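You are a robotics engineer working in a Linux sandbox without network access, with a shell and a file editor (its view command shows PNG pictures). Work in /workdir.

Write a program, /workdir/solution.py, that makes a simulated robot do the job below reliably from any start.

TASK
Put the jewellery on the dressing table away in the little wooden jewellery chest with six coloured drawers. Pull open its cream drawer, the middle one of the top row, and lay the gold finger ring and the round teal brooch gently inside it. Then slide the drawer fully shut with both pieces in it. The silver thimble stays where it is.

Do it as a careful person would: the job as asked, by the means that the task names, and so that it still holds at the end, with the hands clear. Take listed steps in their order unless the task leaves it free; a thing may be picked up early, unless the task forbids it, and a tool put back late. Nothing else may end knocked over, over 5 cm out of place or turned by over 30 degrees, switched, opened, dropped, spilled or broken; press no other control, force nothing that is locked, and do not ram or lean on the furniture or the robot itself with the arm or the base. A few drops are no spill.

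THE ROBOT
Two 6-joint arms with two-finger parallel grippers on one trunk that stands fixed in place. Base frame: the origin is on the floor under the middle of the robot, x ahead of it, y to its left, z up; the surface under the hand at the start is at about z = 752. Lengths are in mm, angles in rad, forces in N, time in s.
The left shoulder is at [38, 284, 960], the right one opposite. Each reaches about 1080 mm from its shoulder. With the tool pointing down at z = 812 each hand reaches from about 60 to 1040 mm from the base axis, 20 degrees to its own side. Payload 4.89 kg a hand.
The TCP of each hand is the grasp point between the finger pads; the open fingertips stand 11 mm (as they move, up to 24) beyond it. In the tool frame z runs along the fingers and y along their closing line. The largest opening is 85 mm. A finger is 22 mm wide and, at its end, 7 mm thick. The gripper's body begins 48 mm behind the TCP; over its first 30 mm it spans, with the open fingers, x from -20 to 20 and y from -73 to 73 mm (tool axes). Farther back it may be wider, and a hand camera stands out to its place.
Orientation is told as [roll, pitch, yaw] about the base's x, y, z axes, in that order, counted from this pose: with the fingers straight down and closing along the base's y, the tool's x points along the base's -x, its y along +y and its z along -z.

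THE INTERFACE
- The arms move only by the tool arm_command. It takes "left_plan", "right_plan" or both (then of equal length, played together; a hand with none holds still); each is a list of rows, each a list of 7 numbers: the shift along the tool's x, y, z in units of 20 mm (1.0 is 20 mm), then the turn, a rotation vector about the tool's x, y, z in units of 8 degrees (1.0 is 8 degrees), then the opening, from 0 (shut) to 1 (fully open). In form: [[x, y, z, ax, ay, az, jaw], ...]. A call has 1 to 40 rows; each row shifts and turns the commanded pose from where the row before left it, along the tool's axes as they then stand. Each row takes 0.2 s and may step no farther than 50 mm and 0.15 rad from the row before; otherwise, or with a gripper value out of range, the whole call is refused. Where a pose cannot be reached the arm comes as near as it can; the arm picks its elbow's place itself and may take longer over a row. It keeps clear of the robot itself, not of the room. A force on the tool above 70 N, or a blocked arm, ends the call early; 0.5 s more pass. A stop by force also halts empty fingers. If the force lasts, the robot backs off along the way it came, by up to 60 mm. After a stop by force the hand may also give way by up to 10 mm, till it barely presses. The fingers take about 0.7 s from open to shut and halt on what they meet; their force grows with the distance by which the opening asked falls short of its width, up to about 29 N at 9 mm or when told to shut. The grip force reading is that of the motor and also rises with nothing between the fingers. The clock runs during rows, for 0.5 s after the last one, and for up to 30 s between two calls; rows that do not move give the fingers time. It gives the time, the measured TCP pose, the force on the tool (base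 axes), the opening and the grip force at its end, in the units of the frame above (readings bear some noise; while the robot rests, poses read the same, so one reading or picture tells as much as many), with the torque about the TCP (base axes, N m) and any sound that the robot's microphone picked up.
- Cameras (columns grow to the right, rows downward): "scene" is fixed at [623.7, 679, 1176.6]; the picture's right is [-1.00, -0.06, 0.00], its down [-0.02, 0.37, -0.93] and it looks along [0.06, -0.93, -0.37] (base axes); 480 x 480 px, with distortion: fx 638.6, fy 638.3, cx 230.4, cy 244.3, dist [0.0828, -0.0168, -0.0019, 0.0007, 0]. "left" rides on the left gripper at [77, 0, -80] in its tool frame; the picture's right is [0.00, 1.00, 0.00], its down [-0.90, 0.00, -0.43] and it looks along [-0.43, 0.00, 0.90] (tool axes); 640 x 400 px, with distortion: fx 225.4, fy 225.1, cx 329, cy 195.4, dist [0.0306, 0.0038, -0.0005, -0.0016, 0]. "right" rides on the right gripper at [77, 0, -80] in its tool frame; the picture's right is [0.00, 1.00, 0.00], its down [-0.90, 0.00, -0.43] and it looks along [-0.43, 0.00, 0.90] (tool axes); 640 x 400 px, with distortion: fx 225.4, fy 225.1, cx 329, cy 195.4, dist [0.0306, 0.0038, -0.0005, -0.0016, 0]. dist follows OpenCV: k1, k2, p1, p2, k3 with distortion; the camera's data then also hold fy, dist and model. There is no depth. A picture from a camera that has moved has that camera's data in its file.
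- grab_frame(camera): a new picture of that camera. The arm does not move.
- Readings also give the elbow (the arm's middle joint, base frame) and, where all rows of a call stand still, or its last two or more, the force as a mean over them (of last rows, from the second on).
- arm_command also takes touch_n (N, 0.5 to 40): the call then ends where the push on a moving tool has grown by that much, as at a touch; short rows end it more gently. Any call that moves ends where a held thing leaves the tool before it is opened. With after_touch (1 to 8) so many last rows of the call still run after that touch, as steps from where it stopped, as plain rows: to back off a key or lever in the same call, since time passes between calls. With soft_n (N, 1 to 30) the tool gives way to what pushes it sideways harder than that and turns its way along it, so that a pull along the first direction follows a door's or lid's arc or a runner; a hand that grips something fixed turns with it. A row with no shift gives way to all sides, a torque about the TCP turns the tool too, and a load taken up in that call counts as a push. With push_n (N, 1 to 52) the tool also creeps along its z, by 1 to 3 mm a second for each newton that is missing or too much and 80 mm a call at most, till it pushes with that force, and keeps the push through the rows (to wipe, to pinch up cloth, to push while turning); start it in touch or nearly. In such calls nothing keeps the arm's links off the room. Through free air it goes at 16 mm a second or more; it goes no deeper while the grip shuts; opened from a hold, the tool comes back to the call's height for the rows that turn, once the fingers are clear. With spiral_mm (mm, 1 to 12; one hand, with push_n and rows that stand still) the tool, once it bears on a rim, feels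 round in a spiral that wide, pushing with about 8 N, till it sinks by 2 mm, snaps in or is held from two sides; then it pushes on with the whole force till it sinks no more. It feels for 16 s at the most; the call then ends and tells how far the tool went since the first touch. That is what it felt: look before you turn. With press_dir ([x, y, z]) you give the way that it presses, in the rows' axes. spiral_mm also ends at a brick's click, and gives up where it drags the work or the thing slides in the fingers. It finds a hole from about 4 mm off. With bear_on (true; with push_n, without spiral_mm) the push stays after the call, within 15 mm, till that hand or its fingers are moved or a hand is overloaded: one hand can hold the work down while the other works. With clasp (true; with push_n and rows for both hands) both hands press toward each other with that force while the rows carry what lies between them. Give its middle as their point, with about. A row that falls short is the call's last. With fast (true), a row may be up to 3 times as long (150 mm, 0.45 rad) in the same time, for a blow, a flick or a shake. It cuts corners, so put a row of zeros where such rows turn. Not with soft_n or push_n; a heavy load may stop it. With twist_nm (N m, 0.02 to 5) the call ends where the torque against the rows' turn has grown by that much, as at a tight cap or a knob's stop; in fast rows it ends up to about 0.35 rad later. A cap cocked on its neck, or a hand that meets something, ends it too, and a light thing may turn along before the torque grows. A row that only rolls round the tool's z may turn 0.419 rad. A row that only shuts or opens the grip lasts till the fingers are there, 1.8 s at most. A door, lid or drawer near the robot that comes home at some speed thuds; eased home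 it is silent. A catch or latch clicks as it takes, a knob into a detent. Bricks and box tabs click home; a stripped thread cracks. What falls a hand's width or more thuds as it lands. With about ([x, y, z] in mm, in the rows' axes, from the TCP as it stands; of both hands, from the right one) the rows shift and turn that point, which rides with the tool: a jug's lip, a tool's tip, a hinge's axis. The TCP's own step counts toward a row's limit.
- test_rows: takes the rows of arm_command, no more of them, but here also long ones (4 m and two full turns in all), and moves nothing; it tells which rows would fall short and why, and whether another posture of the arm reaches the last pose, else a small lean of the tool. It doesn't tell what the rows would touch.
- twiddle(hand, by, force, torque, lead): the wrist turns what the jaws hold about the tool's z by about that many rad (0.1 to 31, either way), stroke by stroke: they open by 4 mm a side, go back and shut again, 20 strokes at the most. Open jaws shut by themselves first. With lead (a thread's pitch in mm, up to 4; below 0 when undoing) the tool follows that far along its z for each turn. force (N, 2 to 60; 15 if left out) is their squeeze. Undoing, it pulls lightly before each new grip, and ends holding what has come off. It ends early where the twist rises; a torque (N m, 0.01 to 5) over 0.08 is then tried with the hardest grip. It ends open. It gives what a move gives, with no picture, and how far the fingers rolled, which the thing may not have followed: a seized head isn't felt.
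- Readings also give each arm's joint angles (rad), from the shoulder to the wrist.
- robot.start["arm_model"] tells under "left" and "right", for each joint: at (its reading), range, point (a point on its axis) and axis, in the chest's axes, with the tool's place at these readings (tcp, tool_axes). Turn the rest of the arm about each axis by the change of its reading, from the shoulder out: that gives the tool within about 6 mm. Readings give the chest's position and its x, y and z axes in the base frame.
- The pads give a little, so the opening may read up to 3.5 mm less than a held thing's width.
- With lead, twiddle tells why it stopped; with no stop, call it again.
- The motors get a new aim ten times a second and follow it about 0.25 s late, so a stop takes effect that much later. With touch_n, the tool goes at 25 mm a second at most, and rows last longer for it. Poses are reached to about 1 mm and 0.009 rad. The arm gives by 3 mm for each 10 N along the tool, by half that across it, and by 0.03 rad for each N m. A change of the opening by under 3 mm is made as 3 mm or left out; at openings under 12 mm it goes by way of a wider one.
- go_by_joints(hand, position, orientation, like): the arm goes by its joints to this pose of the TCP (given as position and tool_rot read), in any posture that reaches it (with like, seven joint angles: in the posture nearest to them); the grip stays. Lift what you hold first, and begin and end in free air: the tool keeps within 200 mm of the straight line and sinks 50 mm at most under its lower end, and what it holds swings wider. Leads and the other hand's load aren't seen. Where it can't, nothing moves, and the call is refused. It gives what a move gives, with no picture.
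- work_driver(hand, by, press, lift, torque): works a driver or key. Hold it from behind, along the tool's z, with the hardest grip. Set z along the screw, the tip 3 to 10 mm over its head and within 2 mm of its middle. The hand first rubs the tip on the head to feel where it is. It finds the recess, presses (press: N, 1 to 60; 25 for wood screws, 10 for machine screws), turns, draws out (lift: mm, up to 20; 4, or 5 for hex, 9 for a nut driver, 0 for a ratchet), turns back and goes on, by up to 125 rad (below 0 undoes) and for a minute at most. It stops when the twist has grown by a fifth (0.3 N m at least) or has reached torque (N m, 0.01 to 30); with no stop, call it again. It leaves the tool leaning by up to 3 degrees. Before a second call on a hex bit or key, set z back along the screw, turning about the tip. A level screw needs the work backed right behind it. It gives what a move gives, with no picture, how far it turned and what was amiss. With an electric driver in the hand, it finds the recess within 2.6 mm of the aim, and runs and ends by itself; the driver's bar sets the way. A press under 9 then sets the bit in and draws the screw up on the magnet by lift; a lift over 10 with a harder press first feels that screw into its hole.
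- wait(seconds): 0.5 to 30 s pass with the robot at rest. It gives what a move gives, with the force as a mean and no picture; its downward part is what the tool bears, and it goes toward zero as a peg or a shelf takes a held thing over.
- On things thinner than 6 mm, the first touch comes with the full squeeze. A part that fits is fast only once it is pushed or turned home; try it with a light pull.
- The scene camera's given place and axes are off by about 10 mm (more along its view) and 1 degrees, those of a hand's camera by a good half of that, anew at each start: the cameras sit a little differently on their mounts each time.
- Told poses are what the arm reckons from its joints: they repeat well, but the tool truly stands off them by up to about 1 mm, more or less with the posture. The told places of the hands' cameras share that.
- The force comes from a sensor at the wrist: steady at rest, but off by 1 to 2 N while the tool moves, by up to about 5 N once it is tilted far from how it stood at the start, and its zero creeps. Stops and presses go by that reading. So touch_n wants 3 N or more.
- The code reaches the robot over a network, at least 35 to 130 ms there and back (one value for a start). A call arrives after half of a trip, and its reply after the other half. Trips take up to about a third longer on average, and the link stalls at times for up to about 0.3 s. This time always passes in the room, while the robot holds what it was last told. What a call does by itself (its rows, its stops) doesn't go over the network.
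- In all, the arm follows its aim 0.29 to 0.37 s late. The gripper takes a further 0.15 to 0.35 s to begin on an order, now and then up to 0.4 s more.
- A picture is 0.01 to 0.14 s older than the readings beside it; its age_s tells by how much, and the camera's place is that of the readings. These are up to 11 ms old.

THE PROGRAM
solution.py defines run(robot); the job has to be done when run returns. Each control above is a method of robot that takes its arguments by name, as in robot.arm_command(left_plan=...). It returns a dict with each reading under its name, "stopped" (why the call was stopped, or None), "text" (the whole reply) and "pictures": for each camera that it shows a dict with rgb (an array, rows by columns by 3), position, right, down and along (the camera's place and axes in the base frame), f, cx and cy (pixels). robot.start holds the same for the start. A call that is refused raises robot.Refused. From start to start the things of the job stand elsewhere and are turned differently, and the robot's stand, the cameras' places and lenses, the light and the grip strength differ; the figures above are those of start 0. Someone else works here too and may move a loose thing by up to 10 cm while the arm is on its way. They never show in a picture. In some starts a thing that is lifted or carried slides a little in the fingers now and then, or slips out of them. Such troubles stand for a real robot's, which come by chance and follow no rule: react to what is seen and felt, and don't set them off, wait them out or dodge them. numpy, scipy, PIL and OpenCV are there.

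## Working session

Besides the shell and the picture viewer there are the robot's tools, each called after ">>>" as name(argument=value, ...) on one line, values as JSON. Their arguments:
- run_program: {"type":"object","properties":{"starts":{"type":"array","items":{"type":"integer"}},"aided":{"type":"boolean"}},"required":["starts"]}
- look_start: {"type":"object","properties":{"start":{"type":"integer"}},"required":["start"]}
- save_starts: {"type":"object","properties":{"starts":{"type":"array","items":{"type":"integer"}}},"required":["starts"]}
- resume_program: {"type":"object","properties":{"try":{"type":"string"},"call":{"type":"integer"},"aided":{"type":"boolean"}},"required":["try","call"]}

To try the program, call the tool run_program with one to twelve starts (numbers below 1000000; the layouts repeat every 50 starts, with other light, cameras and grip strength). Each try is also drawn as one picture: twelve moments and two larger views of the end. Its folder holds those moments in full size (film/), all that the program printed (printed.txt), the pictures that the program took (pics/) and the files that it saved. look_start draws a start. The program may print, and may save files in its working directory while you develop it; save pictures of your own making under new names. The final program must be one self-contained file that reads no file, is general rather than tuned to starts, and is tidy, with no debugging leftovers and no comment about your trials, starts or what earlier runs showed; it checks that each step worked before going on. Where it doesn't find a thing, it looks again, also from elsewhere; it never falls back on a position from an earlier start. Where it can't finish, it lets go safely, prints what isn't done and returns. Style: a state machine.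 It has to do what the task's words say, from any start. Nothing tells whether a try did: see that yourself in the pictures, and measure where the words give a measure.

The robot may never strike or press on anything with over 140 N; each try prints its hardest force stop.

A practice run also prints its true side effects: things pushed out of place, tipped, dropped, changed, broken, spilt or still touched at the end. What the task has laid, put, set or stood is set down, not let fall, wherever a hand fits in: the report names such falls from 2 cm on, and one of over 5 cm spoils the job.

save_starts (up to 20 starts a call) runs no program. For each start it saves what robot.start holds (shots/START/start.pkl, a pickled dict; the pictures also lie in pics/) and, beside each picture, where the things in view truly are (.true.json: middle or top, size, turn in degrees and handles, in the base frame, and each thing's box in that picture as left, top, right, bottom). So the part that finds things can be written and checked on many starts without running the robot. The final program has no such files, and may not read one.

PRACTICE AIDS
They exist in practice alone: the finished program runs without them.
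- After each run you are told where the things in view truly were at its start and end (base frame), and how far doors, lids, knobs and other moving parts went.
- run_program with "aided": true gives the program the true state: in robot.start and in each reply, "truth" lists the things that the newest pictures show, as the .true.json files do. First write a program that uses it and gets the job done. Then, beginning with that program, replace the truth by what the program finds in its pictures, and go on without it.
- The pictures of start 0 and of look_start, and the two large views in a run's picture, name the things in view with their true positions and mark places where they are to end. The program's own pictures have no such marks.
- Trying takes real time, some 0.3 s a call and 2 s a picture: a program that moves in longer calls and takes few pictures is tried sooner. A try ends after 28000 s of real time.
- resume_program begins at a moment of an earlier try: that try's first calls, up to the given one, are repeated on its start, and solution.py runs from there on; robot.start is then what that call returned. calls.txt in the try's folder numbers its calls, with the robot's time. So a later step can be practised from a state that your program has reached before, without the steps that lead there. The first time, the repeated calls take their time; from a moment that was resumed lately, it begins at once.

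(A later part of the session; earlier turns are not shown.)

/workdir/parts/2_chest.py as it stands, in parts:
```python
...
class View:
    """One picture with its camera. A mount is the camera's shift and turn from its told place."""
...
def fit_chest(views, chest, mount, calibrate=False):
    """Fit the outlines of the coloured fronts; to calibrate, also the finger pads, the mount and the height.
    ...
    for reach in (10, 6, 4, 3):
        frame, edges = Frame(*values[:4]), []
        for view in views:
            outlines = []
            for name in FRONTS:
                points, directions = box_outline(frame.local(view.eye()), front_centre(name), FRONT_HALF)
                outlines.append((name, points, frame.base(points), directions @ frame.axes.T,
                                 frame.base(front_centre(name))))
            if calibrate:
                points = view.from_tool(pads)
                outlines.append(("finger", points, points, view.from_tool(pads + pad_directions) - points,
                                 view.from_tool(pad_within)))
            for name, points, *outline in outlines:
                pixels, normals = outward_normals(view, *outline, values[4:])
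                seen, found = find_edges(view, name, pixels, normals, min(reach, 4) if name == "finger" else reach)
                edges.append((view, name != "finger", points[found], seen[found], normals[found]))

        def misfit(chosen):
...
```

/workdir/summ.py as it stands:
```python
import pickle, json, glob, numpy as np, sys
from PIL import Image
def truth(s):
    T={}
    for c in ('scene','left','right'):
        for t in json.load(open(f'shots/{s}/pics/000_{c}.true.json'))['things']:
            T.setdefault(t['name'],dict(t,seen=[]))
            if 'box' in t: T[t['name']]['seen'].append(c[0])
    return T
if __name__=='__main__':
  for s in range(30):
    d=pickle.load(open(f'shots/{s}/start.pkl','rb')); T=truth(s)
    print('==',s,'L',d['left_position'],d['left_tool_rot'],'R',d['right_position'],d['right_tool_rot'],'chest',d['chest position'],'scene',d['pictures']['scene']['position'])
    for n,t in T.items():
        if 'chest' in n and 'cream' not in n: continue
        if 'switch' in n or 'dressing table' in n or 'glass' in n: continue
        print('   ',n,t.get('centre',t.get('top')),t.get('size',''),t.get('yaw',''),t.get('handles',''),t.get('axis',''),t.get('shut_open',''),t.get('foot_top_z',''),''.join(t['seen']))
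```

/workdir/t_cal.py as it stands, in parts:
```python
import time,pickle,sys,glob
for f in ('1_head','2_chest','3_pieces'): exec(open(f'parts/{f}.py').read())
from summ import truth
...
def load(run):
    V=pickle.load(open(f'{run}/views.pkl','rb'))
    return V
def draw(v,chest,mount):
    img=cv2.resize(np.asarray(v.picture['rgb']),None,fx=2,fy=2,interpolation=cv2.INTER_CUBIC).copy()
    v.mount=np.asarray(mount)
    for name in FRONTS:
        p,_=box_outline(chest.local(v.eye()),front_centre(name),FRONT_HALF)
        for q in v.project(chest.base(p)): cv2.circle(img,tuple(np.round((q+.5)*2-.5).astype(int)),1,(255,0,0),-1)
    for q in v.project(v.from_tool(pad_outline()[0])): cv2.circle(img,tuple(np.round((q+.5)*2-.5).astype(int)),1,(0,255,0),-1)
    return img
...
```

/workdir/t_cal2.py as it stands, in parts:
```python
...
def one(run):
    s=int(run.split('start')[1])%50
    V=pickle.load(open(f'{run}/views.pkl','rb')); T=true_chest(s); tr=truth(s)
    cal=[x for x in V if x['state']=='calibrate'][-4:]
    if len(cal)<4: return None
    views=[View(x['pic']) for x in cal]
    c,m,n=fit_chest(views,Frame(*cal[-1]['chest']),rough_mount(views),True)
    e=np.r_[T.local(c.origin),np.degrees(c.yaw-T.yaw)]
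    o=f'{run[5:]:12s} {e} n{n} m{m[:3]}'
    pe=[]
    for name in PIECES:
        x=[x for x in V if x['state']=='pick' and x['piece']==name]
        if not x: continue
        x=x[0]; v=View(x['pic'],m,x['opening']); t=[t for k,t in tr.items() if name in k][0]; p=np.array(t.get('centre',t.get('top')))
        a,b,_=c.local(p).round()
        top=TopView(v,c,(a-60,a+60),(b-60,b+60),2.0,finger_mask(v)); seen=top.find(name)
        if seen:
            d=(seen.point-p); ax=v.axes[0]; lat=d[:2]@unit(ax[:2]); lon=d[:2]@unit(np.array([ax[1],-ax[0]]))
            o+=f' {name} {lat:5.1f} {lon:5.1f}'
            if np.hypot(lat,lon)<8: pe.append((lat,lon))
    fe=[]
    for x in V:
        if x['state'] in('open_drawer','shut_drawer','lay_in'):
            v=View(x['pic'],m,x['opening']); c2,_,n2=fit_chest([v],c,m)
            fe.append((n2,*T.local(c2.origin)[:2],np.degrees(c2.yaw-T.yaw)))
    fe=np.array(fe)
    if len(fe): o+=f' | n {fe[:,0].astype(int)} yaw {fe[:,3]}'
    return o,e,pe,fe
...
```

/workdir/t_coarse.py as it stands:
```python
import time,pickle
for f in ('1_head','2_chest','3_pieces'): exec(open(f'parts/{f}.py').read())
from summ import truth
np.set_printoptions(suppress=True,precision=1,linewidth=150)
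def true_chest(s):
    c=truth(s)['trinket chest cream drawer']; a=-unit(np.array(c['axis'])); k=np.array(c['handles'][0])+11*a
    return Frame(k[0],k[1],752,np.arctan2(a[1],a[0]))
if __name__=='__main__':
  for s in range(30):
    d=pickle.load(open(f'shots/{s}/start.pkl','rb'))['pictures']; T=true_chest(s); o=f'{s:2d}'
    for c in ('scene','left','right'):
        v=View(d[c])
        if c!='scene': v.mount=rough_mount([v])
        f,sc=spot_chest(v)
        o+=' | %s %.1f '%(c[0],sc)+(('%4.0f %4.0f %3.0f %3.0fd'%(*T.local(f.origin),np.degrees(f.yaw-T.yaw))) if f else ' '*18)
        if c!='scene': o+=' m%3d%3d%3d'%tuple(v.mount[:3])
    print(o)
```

View /tmp/cal.png

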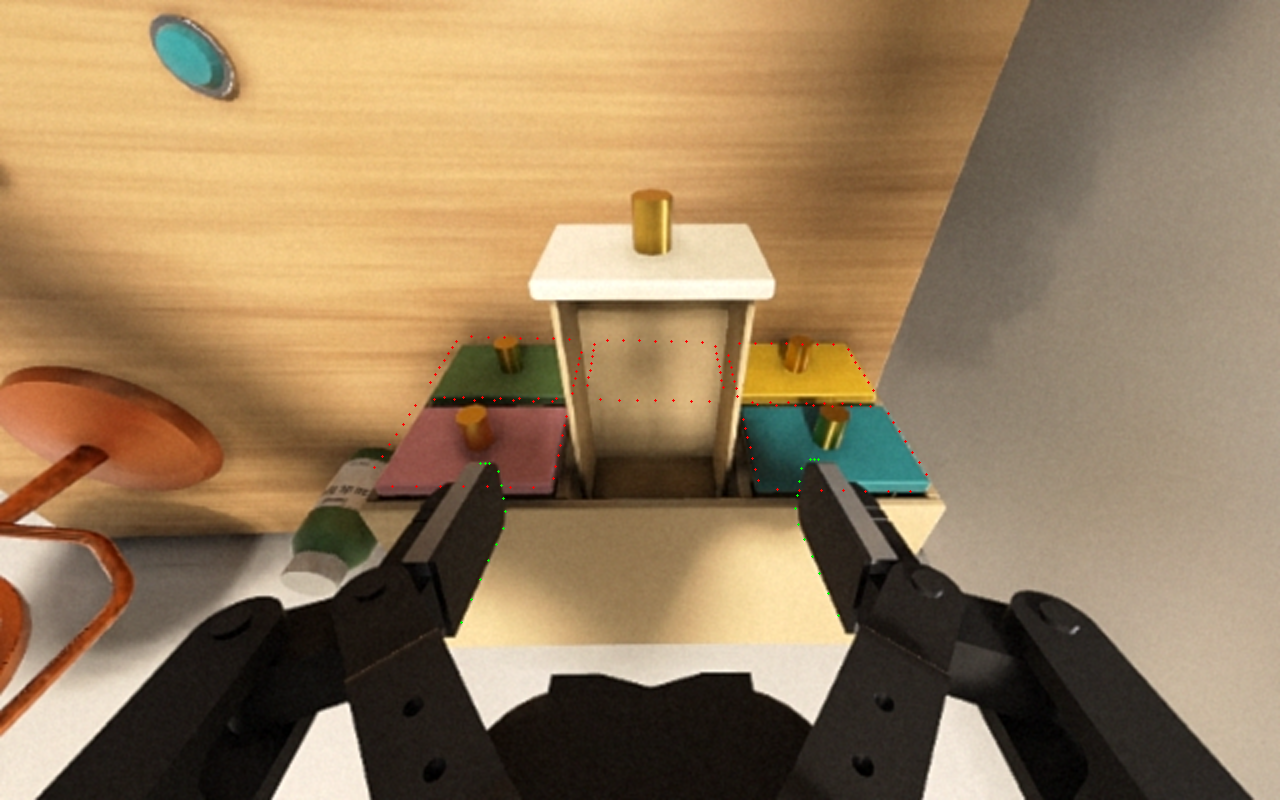

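View /tmp/cal2.png

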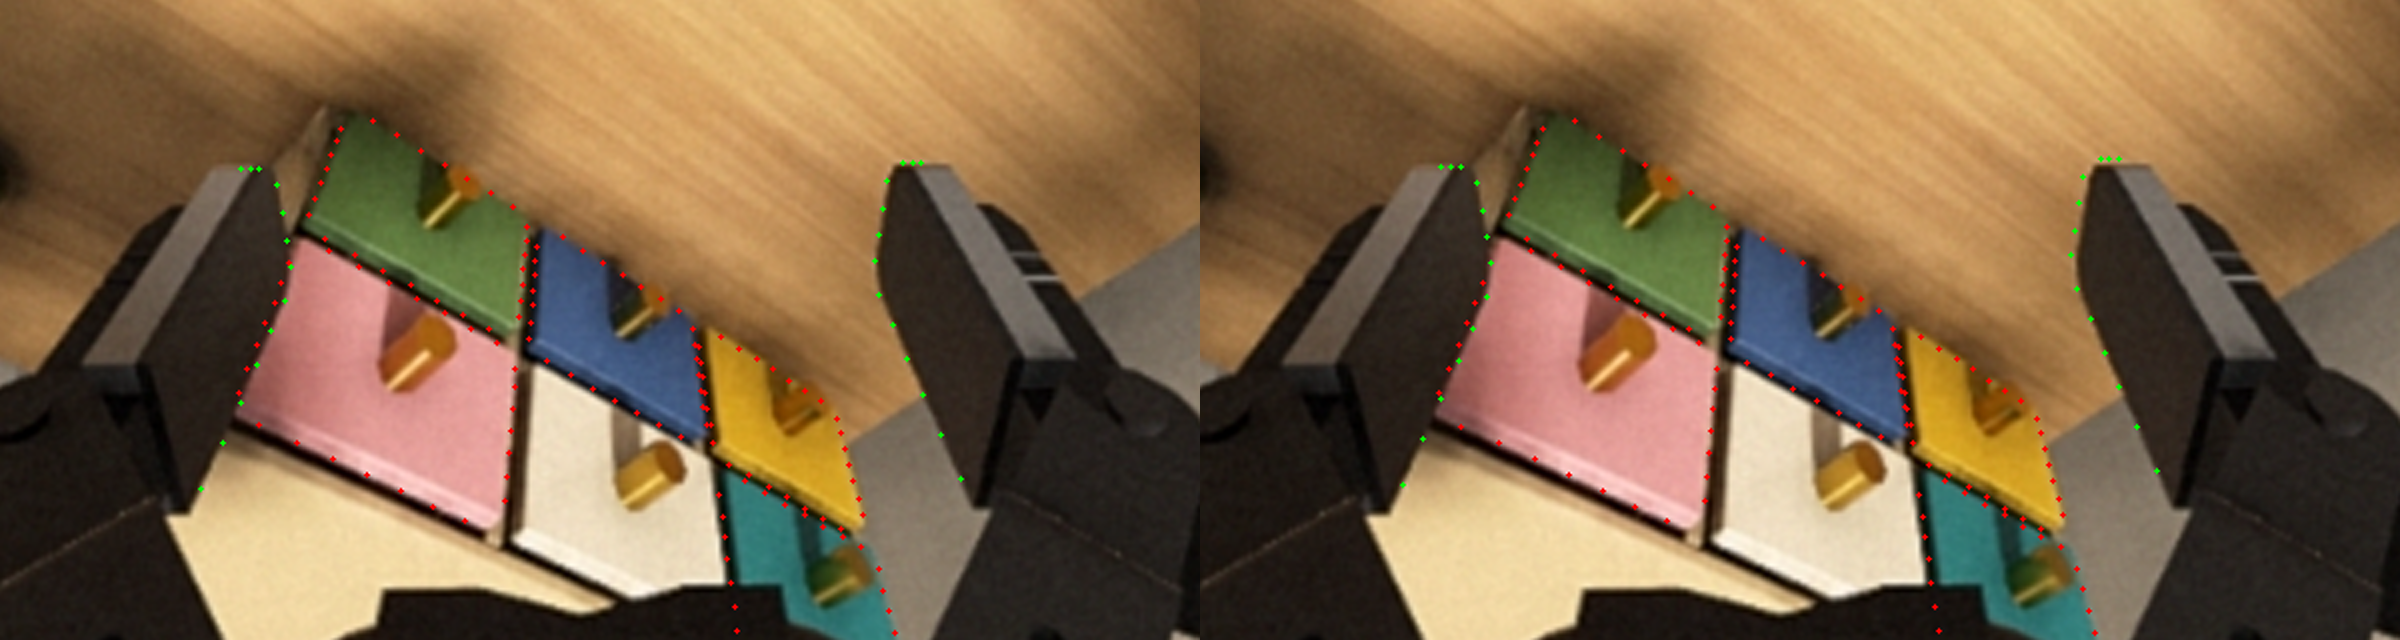

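```bash
cd /workdir; python3 - <<'EOF'
import json,glob
for s in (28,27,19,29,10,0):
    d=json.load(open(f'shots/{s}/pics/000_right.json')); print(s,{k:v for k,v in d.items() if k not in('position','right','down','along')})
EOF
time python3 t_cal2.py 'np.arange(10) if calibrate=>np.arange(11) if calibrate' 'values = np.r_[chest.values, mount]=>values = np.r_[chest.values, mount, 0][:11]' 'np.zeros(6)][free]=>np.zeros(7)][free]' '0.01, 0.01, 0.01])[free]=>0.01, 0.01, 0.01, 0.02])[free]' 'from_rotvec(mount[3:])=>from_rotvec(mount[3:6])' 'from_rotvec(self.mount[3:])=>from_rotvec(self.mount[3:6])' 'self.centre + self.focal * np.stack=>self.centre + self.focal * (1+np.r_[mount,0][6]) * np.stack' 'return Frame(*values[:4]), values[4:], agreeing=>calibrate and print(round(values[10]*100,2),end=" "); return Frame(*values[:4]), values[4:], agreeing'
```

```text
28 {'f': 225.4, 'cx': 329.0, 'cy': 195.4, 'fy': 225.1, 'dist': [0.0306, 0.0038, -0.0005, -0.0016, 0], 'model': 'radial', 'age_s': 0.026}
27 {'f': 225.4, 'cx': 329.0, 'cy': 195.4, 'fy': 225.1, 'dist': [0.0306, 0.0038, -0.0005, -0.0016, 0], 'model': 'radial', 'age_s': 0.086}
19 {'f': 225.4, 'cx': 329.0, 'cy': 195.4, 'fy': 225.1, 'dist': [0.0306, 0.0038, -0.0005, -0.0016, 0], 'model': 'radial', 'age_s': 0.051}
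29 {'f': 225.4, 'cx': 329.0, 'cy': 195.4, 'fy': 225.1, 'dist': [0.0306, 0.0038, -0.0005, -0.0016, 0], 'model': 'radial', 'age_s': 0.103}
10 {'f': 225.4, 'cx': 329.0, 'cy': 195.4, 'fy': 225.1, 'dist': [0.0306, 0.0038, -0.0005, -0.0016, 0], 'model': 'radial', 'age_s': 0.045}
0 {'f': 225.4, 'cx': 329.0, 'cy': 195.4, 'fy': 225.1, 'dist': [0.0306, 0.0038, -0.0005, -0.0016, 0], 'model': 'radial', 'age_s': 0.085}
0.04 0.57 0.39 -0.04 -0.22 0.36 0.01 0.1 0.05 -0.41 0.16 0.22 0.06 -0.23 -0.21 -0.78 -0.64 0.42 0.23 0.36 -0.19 -0.61 -0.15 -0.0 0.37 -0.02 -2.01 0.2 016_start0   [ 0.0  1.6  0.3 -0.1] n382 m[ -4.3 -10.4  -4.2] ring  -0.4   0.2 brooch   0.3  -1.4 | n [92 57 62 61 46 63 59 96] yaw [-0.2 -0.1 -0.0 -0.0 -0.2 -0.0 -0.2  0.0]
016_start12  [ 0.9 -0.9 -0.6 -0.3] n327 m[ 0.3 -0.2 -5.1] ring   0.3   1.4 brooch  -1.0  -3.6 | n [ 85  66  62  52  43  51  50 104] yaw [-0.2  0.3  0.0  0.1  0.2  0.1 -0.2 -0.0]
016_start14  [-0.7  0.4 -0.3  0.1] n358 m[-0.5 -0.7  8.1] ring  -0.0  -1.5 brooch   0.3  -2.9 | n [84 45 39 31 38 34 57 86] yaw [ 0.2  0.1  0.4  0.5  0.8  0.6  0.0 -0.3]
016_start23  [-2.1 -0.2 -0.8 -0.3] n324 m[-2.9 -1.4 -5.6] ring  -0.2  -1.4 brooch  -0.1  -3.1 | n [ 74  57  58  57  37  55  47 101] yaw [-0.6 -0.2 -0.5 -0.3 -0.4 -0.3 -0.7 -0.4]
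016_start6   [-1.1 -1.1 -1.3 -0.3] n375 m[ 1.7 -3.9  9.4] ring  -0.7  -0.1 brooch  -0.8  -2.7 | n [94 54 57 55 49 57 54 85] yaw [-0.1  0.0 -0.1  0.0 -0.1 -0.0 -0.1  0.3]
016_start7   [-0.5 -0.1 -1.4 -0.1] n369 m[-3.8  1.9  6.3] ring   0.4  -0.3 brooch   0.2  -2.4 | n [ 97  55  59  50  39  51  51 101] yaw [ 0.2  0.1  0.1  0.1 -0.0  0.0 -0.2 -0.1]
017_start10  [-0.7  1.3  0.0 -0.1] n379 m[  2.1  -1.2 -11.9] ring   1.0  -0.8 | n [103  67  49 116] yaw [-0.0  0.2 -0.0  0.2]
017_start11  [-0.6  0.3 -0.7 -0.0] n334 m[3.0 5.0 6.9] ring   0.7  -0.1 brooch  -0.3  -1.0 | n [87 40 42 45 26 47 49 82] yaw [0.1 0.2 0.2 0.2 0.5 0.1 0.0 0.2]
017_start13  [-1.5  0.6 -0.5 -0.0] n315 m[ 3.0 -4.8  1.4] ring   0.4  -1.7
017_start16  [-1.7  1.0 -0.2  0.0] n295 m[-2.5  1.5  9.0] ring   0.5  -0.9 brooch   0.8  -2.6 | n [70 52 48 41 36 39 36 90] yaw [ 0.1  0.2 -0.2  0.1 -0.0  0.1 -0.3 -0.2]
017_start18  [-1.8 -0.2 -1.0 -0.0] n286 m[-2.3  6.3 -1.7] ring  -0.2  -0.6 brooch  -0.0  -2.7 | n [69 34 32 38 21 37 41 69] yaw [-0.2 -0.1  0.1 -0.1  0.3  0.0 -0.2 -0.2]
017_start21  [ 0.9  1.1  0.1 -0.2] n366 m[-1.0  1.8 -1.4] ring   0.7   0.8 brooch   0.8  -0.7 | n [107  58  64  56  37  52  61  88] yaw [-0.1 -0.1 -0.2 -0.1 -0.1 -0.1 -0.1 -0.5]
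017_start25  [-1.7  0.7 -0.3 -0.4] n263 m[ 1.0  0.9 -2.0] ring   0.8  -0.6 brooch   0.8  -2.1 | n [60 44 43 42 21 46 41 69] yaw [-0.6 -0.6 -0.6 -0.8 -0.3 -0.7 -0.3 -1.2]
017_start4   [-0.2  1.2  0.5 -0.4] n313 m[2.8 1.8 2.3] ring   0.9  -0.4 brooch   0.4  -2.4 | n [82 40 39 46 30 47 49 89] yaw [-0.2 -0.2 -0.3 -0.3 -0.1 -0.3 -0.5 -0.4]
017_start5   [-0.7  0.7 -0.5 -0.2] n352 m[-4.3  1.7 11.0] ring   0.1  -0.8 brooch   0.2  -2.3 | n [84 58 55 53 41 59 55 90] yaw [-0.1  0.1 -0.0  0.1 -0.0  0.1 -0.2 -0.0]
017_start8   [-1.1  0.7 -0.0 -0.2] n385 m[-2.4 -3.7 11.9] ring   0.3  -1.5 brooch   0.5  -2.8 | n [ 86  64  64  50  45  50  52 108] yaw [-0.3  0.1 -0.3 -0.2 -0.2 -0.2 -0.5 -0.4]
021_start10  [-0.2  1.3  0.0 -0.2] n372 m[  2.2  -1.4 -11.8] ring   1.0   0.1 brooch   0.9  -1.2 | n [ 97  73  65  62  52  60  46 116] yaw [-0.1 -0.1 -0.1 -0.2 -0.0 -0.1 -0.3 -0.1]
021_start13  [-1.0  1.0 -0.1 -0.0] n315 m[ 2.7 -5.1  1.6] ring   0.7  -0.4 brooch   0.8  -2.9 | n [ 77  54  51  39  42  41  44 101] yaw [ 0.1  0.3  0.1  0.0  0.1  0.0  0.1 -0.0]
021_start17  [-0.4  1.3 -1.5 -0.3] n317 m[-1.6  2.7  2.5] ring   0.5   0.4 brooch   1.6  -1.2 | n [80 47 43 47 31 48 49 80] yaw [-0.2 -0.2 -0.3 -0.2 -0.5 -0.2 -0.6 -0.3]
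021_start19  [-0.1 -0.3 -0.5 -0.2] n339 m[ 1.0 -2.1 16.6] ring  -0.9  -0.4 brooch  -0.6  -1.5 | n [ 79  65  61  54  49  57  56 109] yaw [-0.2  0.2 -0.1 -0.1 -0.1 -0.1 -0.2  0.2]
021_start20  [-0.6  0.7 -0.5 -0.2] n361 m[-1.9  2.1 -2.4] ring  -0.8   0.4 brooch  -0.7  -1.9 | n [102  61  58  53  44  52  51  97] yaw [-0.0  0.2  0.1 -0.0  0.1  0.1 -0.2  0.0]
021_start22  [-1.0 -0.5 -1.6 -0.2] n370 m[-2.4 -0.2  0.7] ring  -1.1  -0.9 brooch  -0.6  -2.7 | n [90 53 51 46 37 46 50 85] yaw [-0.1 -0.2 -0.2 -0.2 -0.5 -0.2 -0.3 -0.3]
021_start24  [-0.6  0.8 -0.2 -0.2] n280 m[3.0 1.2 5.4] ring   0.5  -1.0 brooch   0.7  -1.9 | n [74 37 35 36 21 38 49 79] yaw [-0.2 -0.1 -0.1 -0.3 -0.3 -0.3 -0.2 -0.5]
021_start26  [-0.5 -0.9 -1.2 -0.2] n340 m[-3.2 -2.4 -0.7] ring   0.3  -1.1 brooch  -1.2 -59.8 | n [82 47 55 50 31 50 51 85] yaw [-0.2 -0.1  0.0  0.1 -0.5  0.0 -0.2  0.1]
024_start1   [-0.4  0.1  0.2 -0.1] n362 m[-4.4  0.2 -2.9] ring   0.2  -0.4 brooch   0.5  -1.4 | n [88 57 52 48 37 48 51 84] yaw [-0.0  0.2  0.2  0.2 -0.0  0.2 -0.1  0.1]
024_start27  [-0.5 -0.1 -0.2 -0.1] n327 m[-2.2 -0.1 -6.9] ring  -0.4  -0.4 brooch  -0.2  -1.7 | n [83 48 30 41 48 83] yaw [-0.2 -0.2 -0.9 -0.4 -0.5 -0.6]
024_start28  [-0.9  0.1 -1.9 -0.2] n307 m[  0.5   3.2 -11.1] ring  -0.3  -0.6 | n [76 36] yaw [-0.4 -0.4]
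024_start29  [-0.5  1.0 -0.1 -0.1] n306 m[ 0.9 -0.4 14.6] ring  -0.2  -0.1 brooch -53.4  -2.9 | n [89 53 47 47 32 44 54 99] yaw [ 0.0  0.1  0.1  0.1  0.5  0.0 -0.0  0.1]
chest mean [-0.70  0.42 -0.50 -0.17] sd [0.69 0.73 0.60 0.12] max [2.15 1.63 1.91 0.45]
piece mean [ 0.17 -1.21] sd [0.60 1.11] max [1.56 3.59]
follow 200 [59.23 -0.32  0.23 -0.10] [20.11  0.79  1.08  0.26] [116.00   3.33   4.13   1.17]
real	0m14.270s
user	0m26.543s
sys	0m0.985s
```

```bash
cd /workdir; cat > /tmp/b.py <<'EOF'
import sys,pickle; sys.path.insert(0,'/workdir')
src=''.join(open(f'parts/{f}.py').read() for f in ('1_head','2_chest','3_pieces'))
src=src.replace('np.arange(10) if calibrate','np.arange(4,10) if calibrate').replace('            if calibrate:\n','            if False:\n')
exec(src)
from t_coarse import true_chest
import t_cal
from PIL import Image
np.set_printoptions(suppress=True,precision=2)
for run in ('runs/024_start28','runs/024_start27','runs/024_start29','runs/021_start10'):
  s=int(run.split('start')[1]); V=t_cal.load(run); T=true_chest(s)
  xs=[x for x in V if x['state'] in('calibrate','open_drawer')]
  views=[View(x['pic']) for x in xs]
  print(run,V[-1]['mount'][:3],np.degrees(V[-1]['mount'][3:]))
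  for z in (-5,0,5):
    m=V[-1]['mount']+[0,0,z,0,0,0]
    for _ in range(2): c,m,n=fit_chest(views,T,m,True)
    print('  ',m[:3],np.degrees(m[3:]),n,[fit_chest([v],T,m)[2] for v in views])
  if s==28:
    ims=[t_cal.draw(v,T,m)[300:700,360:960] for v in views]
    Image.fromarray(np.vstack([np.hstack(ims[:3]),np.hstack(ims[3:6])])).save('/tmp/cal.png')
EOF
python3 /tmp/b.py
```

```text
runs/024_start28 [  0.74   3.48 -14.14] [0.83 0.63 0.33]
   [  0.69   3.26 -17.85] [0.38 0.62 0.02] 412 [np.int64(72), np.int64(101), np.int64(53), np.int64(89), np.int64(75), np.int64(35)]
   [  0.69   3.28 -17.85] [0.39 0.62 0.02] 412 [np.int64(72), np.int64(101), np.int64(53), np.int64(89), np.int64(75), np.int64(35)]
   [  0.69   3.28 -17.85] [0.39 0.62 0.02] 412 [np.int64(72), np.int64(101), np.int64(53), np.int64(89), np.int64(75), np.int64(35)]
runs/024_start27 [-2.2  -0.06 -7.98] [ 0.17  0.09 -0.04]
   [-1.5  -0.09 -9.31] [ 0.08 -0.04 -0.14] 459 [np.int64(77), np.int64(96), np.int64(76), np.int64(85), np.int64(85), np.int64(47)]
   [-1.5  -0.09 -9.31] [ 0.08 -0.04 -0.14] 459 [np.int64(77), np.int64(96), np.int64(76), np.int64(85), np.int64(85), np.int64(47)]
   [-1.5  -0.09 -9.31] [ 0.08 -0.04 -0.14] 459 [np.int64(77), np.int64(96), np.int64(76), np.int64(85), np.int64(85), np.int64(47)]
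runs/024_start29 [ 0.85 -0.44 14.78] [-0.2   0.02 -0.68]
   [ 2.14 -0.93 14.77] [-0.35 -0.38 -0.6 ] 443 [np.int64(68), np.int64(92), np.int64(59), np.int64(90), np.int64(91), np.int64(52)]
   [ 2.14 -0.93 14.77] [-0.35 -0.38 -0.6 ] 443 [np.int64(68), np.int64(92), np.int64(59), np.int64(90), np.int64(91), np.int64(52)]
   [ 2.14 -0.93 14.77] [-0.35 -0.38 -0.6 ] 443 [np.int64(68), np.int64(92), np.int64(57), np.int64(90), np.int64(91), np.int64(52)]
runs/021_start10 [  2.21  -1.38 -12.02] [-0.08 -0.09  0.05]
   [  0.69  -1.76 -11.99] [-0.19 -0.03 -0.02] 540 [np.int64(92), np.int64(109), np.int64(79), np.int64(103), np.int64(95), np.int64(73)]
   [  0.69  -1.76 -11.99] [-0.19 -0.03 -0.02] 540 [np.int64(92), np.int64(109), np.int64(79), np.int64(103), np.int64(95), np.int64(73)]
   [  0.69  -1.76 -11.99] [-0.19 -0.03 -0.02] 540 [np.int64(92), np.int64(109), np.int64(79), np.int64(103), np.int64(95), np.int64(73)]
```

View /tmp/cal.png

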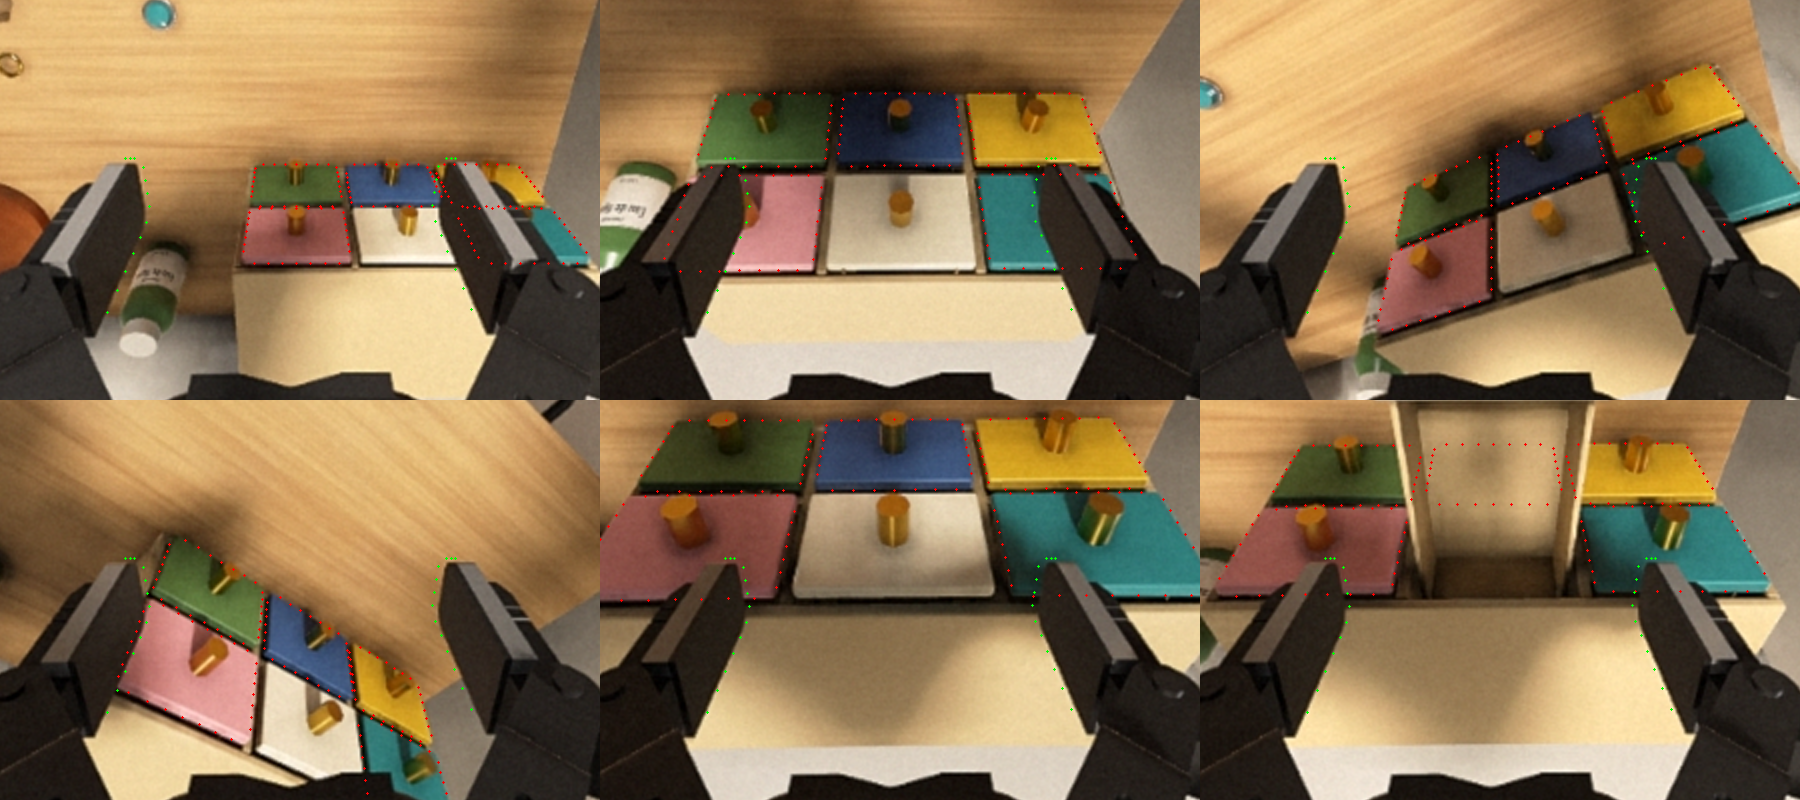

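```bash
cd /workdir; python3 - <<'EOF'
from summ import truth
from collections import Counter
c=Counter()
for s in range(30):
    T=truth(s)
    for k,t in T.items():
        if 'chest' in k and ('cream' in k or 'drawer' not in k): c[k,str(t.get('size')),str(t.get('foot_top_z'))]+=1
for k,v in c.items(): print(k,v)
EOF
python3 t_cal2.py 'np.arange(10) if calibrate=>np.r_[0,1,3:11] if calibrate' 'values = np.r_[chest.values, mount]=>values = np.r_[chest.values, mount, 0][:11]; values[2]=752' 'np.zeros(6)][free]=>np.zeros(7)][free]' '0.01, 0.01, 0.01])[free]=>0.01, 0.01, 0.01, 0.02])[free]' 'from_rotvec(mount[3:])=>from_rotvec(mount[3:6])' 'from_rotvec(self.mount[3:])=>from_rotvec(self.mount[3:6])' 'self.centre + self.focal * np.stack=>self.centre + self.focal * (1+np.r_[mount,0][6]) * np.stack' 'return Frame(*values[:4]), values[4:], agreeing=>calibrate and print(round(values[10]*100,2),end=" "); return Frame(*values[:4]), values[4:], agreeing'
```

```text
('trinket chest cream drawer', 'None', 'None') 30
('trinket chest cream drawer floor', '[60.0, 80.0]', 'None') 6
('trinket chest', '[260.0, 140.0, 130.0]', '[752.0, 882.0]') 12
-0.19 0.51 0.25 0.12 -0.15 -0.88 -0.45 -0.84 -0.22 -0.48 -0.99 0.46 -0.26 0.13 016_start0   [ 0.1  1.6  0.0 -0.1] n383 m[ -4.3 -10.4  -4.3] ring  -0.3   0.4 brooch   0.4  -1.2 | n [91 57 62 61 46 63 59 98] yaw [-0.2 -0.1 -0.0 -0.1 -0.2 -0.0 -0.2  0.0]
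016_start12  [ 0.9 -0.8  0.0 -0.3] n323 m[ 0.2 -0.4 -4.8] ring   0.3   1.1 brooch  -1.0  -3.7 | n [ 84  67  62  52  41  51  50 106] yaw [-0.2  0.3  0.1  0.1  0.2  0.1 -0.2  0.0]
016_start14  [-0.8  0.5  0.0  0.1] n354 m[-0.6 -0.7  8.3] ring  -0.1  -1.6 brooch   0.3  -3.1 | n [82 46 36 30 39 34 57 86] yaw [ 0.3  0.1  0.5  0.8  0.9  0.8  0.1 -0.2]
016_start23  [-2.3 -0.0  0.0 -0.3] n318 m[-3.0 -1.6 -5.3] ring  -0.2  -1.7 brooch  -0.1  -3.3 | n [ 74  59  62  57  38  55  48 102] yaw [-0.5 -0.2 -0.5 -0.3 -0.3 -0.3 -0.6 -0.4]
016_start6   [-1.5 -1.0  0.0 -0.2] n383 m[ 1.5 -4.1  9.9] ring  -0.8  -0.7 brooch  -0.8  -3.2 | n [91 56 55 49 50 57 55 85] yaw [-0.3  0.2  0.3  0.0 -0.0  0.2  0.0  0.4]
016_start7   [-0.8  0.1  0.0 -0.0] n365 m[-4.0  1.7  7.0] ring   0.3  -1.1 brooch   0.1  -2.8 | n [ 87  56  48  43  38  46  51 100] yaw [ 0.5  0.2  0.2  0.1 -0.2  0.1 -0.1 -0.0]
017_start10  [-0.7  1.3  0.0 -0.1] n380 m[  2.1  -1.1 -12.0] ring   1.0  -0.8 | n [103  67  49 116] yaw [-0.0  0.2 -0.0  0.2]
017_start11  [-0.8  0.3  0.0  0.0] n336 m[2.9 4.9 7.2] ring   0.7  -0.3 brooch  -0.3  -1.2 | n [88 42 39 40 24 44 52 78] yaw [ 0.1  0.3  0.3  0.3  0.6 -0.1 -0.0  0.2]
017_start13  [-1.5  0.6  0.0  0.0] n311 m[ 2.9 -5.0  1.7] ring   0.4  -1.5
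017_start16  [-1.7  1.0  0.0  0.1] n296 m[-2.5  1.5  9.0] ring   0.5  -0.9 brooch   0.8  -2.7 | n [70 52 49 41 34 39 36 90] yaw [ 0.1  0.2 -0.1  0.2  0.1  0.1 -0.3 -0.2]
017_start18  [-1.8 -0.2  0.0  0.0] n284 m[-2.4  6.1 -1.2] ring  -0.2  -0.9 brooch  -0.1  -3.0 | n [68 35 33 31 18 30 40 65] yaw [-0.2 -0.2  0.1  0.1  0.7  0.0 -0.2 -0.2]
017_start21  [ 0.9  1.1  0.0 -0.2] n366 m[-1.0  1.8 -1.5] ring   0.7   0.9 brooch   0.8  -0.7 | n [105  58  64  56  37  52  61  89] yaw [-0.1 -0.1 -0.2 -0.1 -0.1 -0.1 -0.1 -0.5]
017_start25  [-1.8  0.8  0.0 -0.4] n260 m[ 0.8  0.9 -1.9] ring   0.8  -0.7 brooch   0.8  -2.2 | n [59 42 38 40 21 45 41 69] yaw [-0.6 -0.6 -0.7 -0.6 -0.3 -0.6 -0.2 -1.1]
017_start4   [-0.2  1.1  0.0 -0.4] n315 m[2.9 1.9 2.1] ring   0.8  -0.3 brooch   0.4  -2.2 | n [83 38 40 46 32 47 51 91] yaw [-0.2 -0.2 -0.2 -0.3 -0.1 -0.3 -0.5 -0.3]
017_start5   [-0.7  0.7  0.0 -0.1] n352 m[-4.4  1.6 11.2] ring   0.1  -0.9 brooch   0.2  -2.5 | n [82 59 57 48 40 60 55 90] yaw [-0.1  0.2  0.1  0.1 -0.1  0.2 -0.2 -0.0]
017_start8   [-1.1  0.7  0.0 -0.2] n384 m[-2.4 -3.7 11.9] ring   0.3  -1.5 brooch   0.5  -2.8 | n [ 86  62  63  50  45  50  52 109] yaw [-0.3  0.1 -0.3 -0.2 -0.3 -0.2 -0.5 -0.4]
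021_start10  [-0.3  1.3  0.0 -0.2] n374 m[  2.2  -1.4 -11.8] ring   1.0   0.1 brooch   0.9  -1.2 | n [ 97  73  65  62  52  60  46 116] yaw [-0.1 -0.1 -0.1 -0.2 -0.0 -0.1 -0.3 -0.1]
021_start13  [-1.0  1.0  0.0 -0.0] n317 m[ 2.7 -5.2  1.7] ring   0.7  -0.4 brooch   0.8  -3.0 | n [ 75  54  52  40  40  41  44 101] yaw [ 0.0  0.3  0.1  0.0  0.2  0.0  0.1 -0.0]
021_start17  [-0.6  1.4  0.0 -0.2] n316 m[-1.8  2.4  3.1] ring   0.5  -0.1 brooch   1.5  -1.6 | n [77 52 35 45 32 44 49 80] yaw [-0.3 -0.0 -0.2 -0.2 -0.8 -0.2 -0.5 -0.1]
021_start19  [-0.3 -0.2  0.0 -0.1] n338 m[ 0.9 -2.2 16.8] ring  -0.8  -0.6 brooch  -0.7  -1.7 | n [ 82  65  60  55  48  58  55 108] yaw [-0.3  0.3 -0.0 -0.0 -0.0  0.0 -0.2  0.3]
021_start20  [-0.7  0.7  0.0 -0.1] n362 m[-1.9  2.0 -2.1] ring  -0.8   0.1 brooch  -0.6  -2.0 | n [101  61  58  53  44  52  51  97] yaw [-0.0  0.2  0.3  0.1  0.1  0.1 -0.2  0.1]
021_start22  [-1.5 -0.3  0.0 -0.1] n368 m[-2.6 -0.5  1.4] ring  -1.2  -1.4 brooch  -0.6  -3.2 | n [84 56 51 47 37 46 49 86] yaw [-0.4  0.1  0.4 -0.1 -0.7 -0.2 -0.2 -0.2]
021_start24  [-0.7  0.8  0.0 -0.2] n282 m[3.0 1.2 5.5] ring   0.5  -1.1 brooch   0.7  -1.9 | n [74 37 35 38 21 33 49 79] yaw [-0.1 -0.1 -0.2 -0.2 -0.3 -0.3 -0.2 -0.5]
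021_start26  [-0.8 -0.8  0.0 -0.2] n337 m[-3.3 -2.7 -0.1] ring   0.3  -1.6 brooch  -1.3 -59.9 | n [81 44 44 42 28 42 52 87] yaw [-0.1 -0.2  0.1 -0.1 -0.8  0.1 -0.1  0.2]
024_start1   [-0.4  0.1  0.0 -0.1] n362 m[-4.3  0.2 -2.9] ring   0.2  -0.3 brooch   0.5  -1.4 | n [86 57 53 48 37 48 51 84] yaw [-0.0  0.2  0.2  0.1  0.1  0.2 -0.1  0.1]
024_start27  [-0.5 -0.0  0.0 -0.1] n327 m[-2.3 -0.1 -6.7] ring  -0.4  -0.4 brooch  -0.2  -1.7 | n [81 47 32 39 49 83] yaw [-0.3 -0.1 -0.8 -0.5 -0.5 -0.6]
024_start28  [-1.5  0.3  0.0 -0.2] n305 m[  0.2   2.9 -10.3] ring  -0.3  -1.3 | n [74 37] yaw [-0.5 -0.4]
024_start29  [-0.6  1.0  0.0 -0.1] n304 m[ 0.9 -0.5 14.6] ring  -0.2  -0.1 brooch -53.3  -2.9 | n [89 53 47 46 32 44 54 98] yaw [ 0.1  0.1  0.0  0.1  0.6  0.1 -0.0  0.1]
chest mean [-0.81  0.47  0.00 -0.14] sd [0.73 0.70 0.00 0.12] max [2.30 1.61 0.00 0.40]
piece mean [ 0.15 -1.37] sd [0.61 1.12] max [1.49 3.72]
follow 199 [58.73 -0.49  0.13 -0.07] [20.23  0.88  1.19  0.28] [116.00   3.67   4.21   1.11]
```

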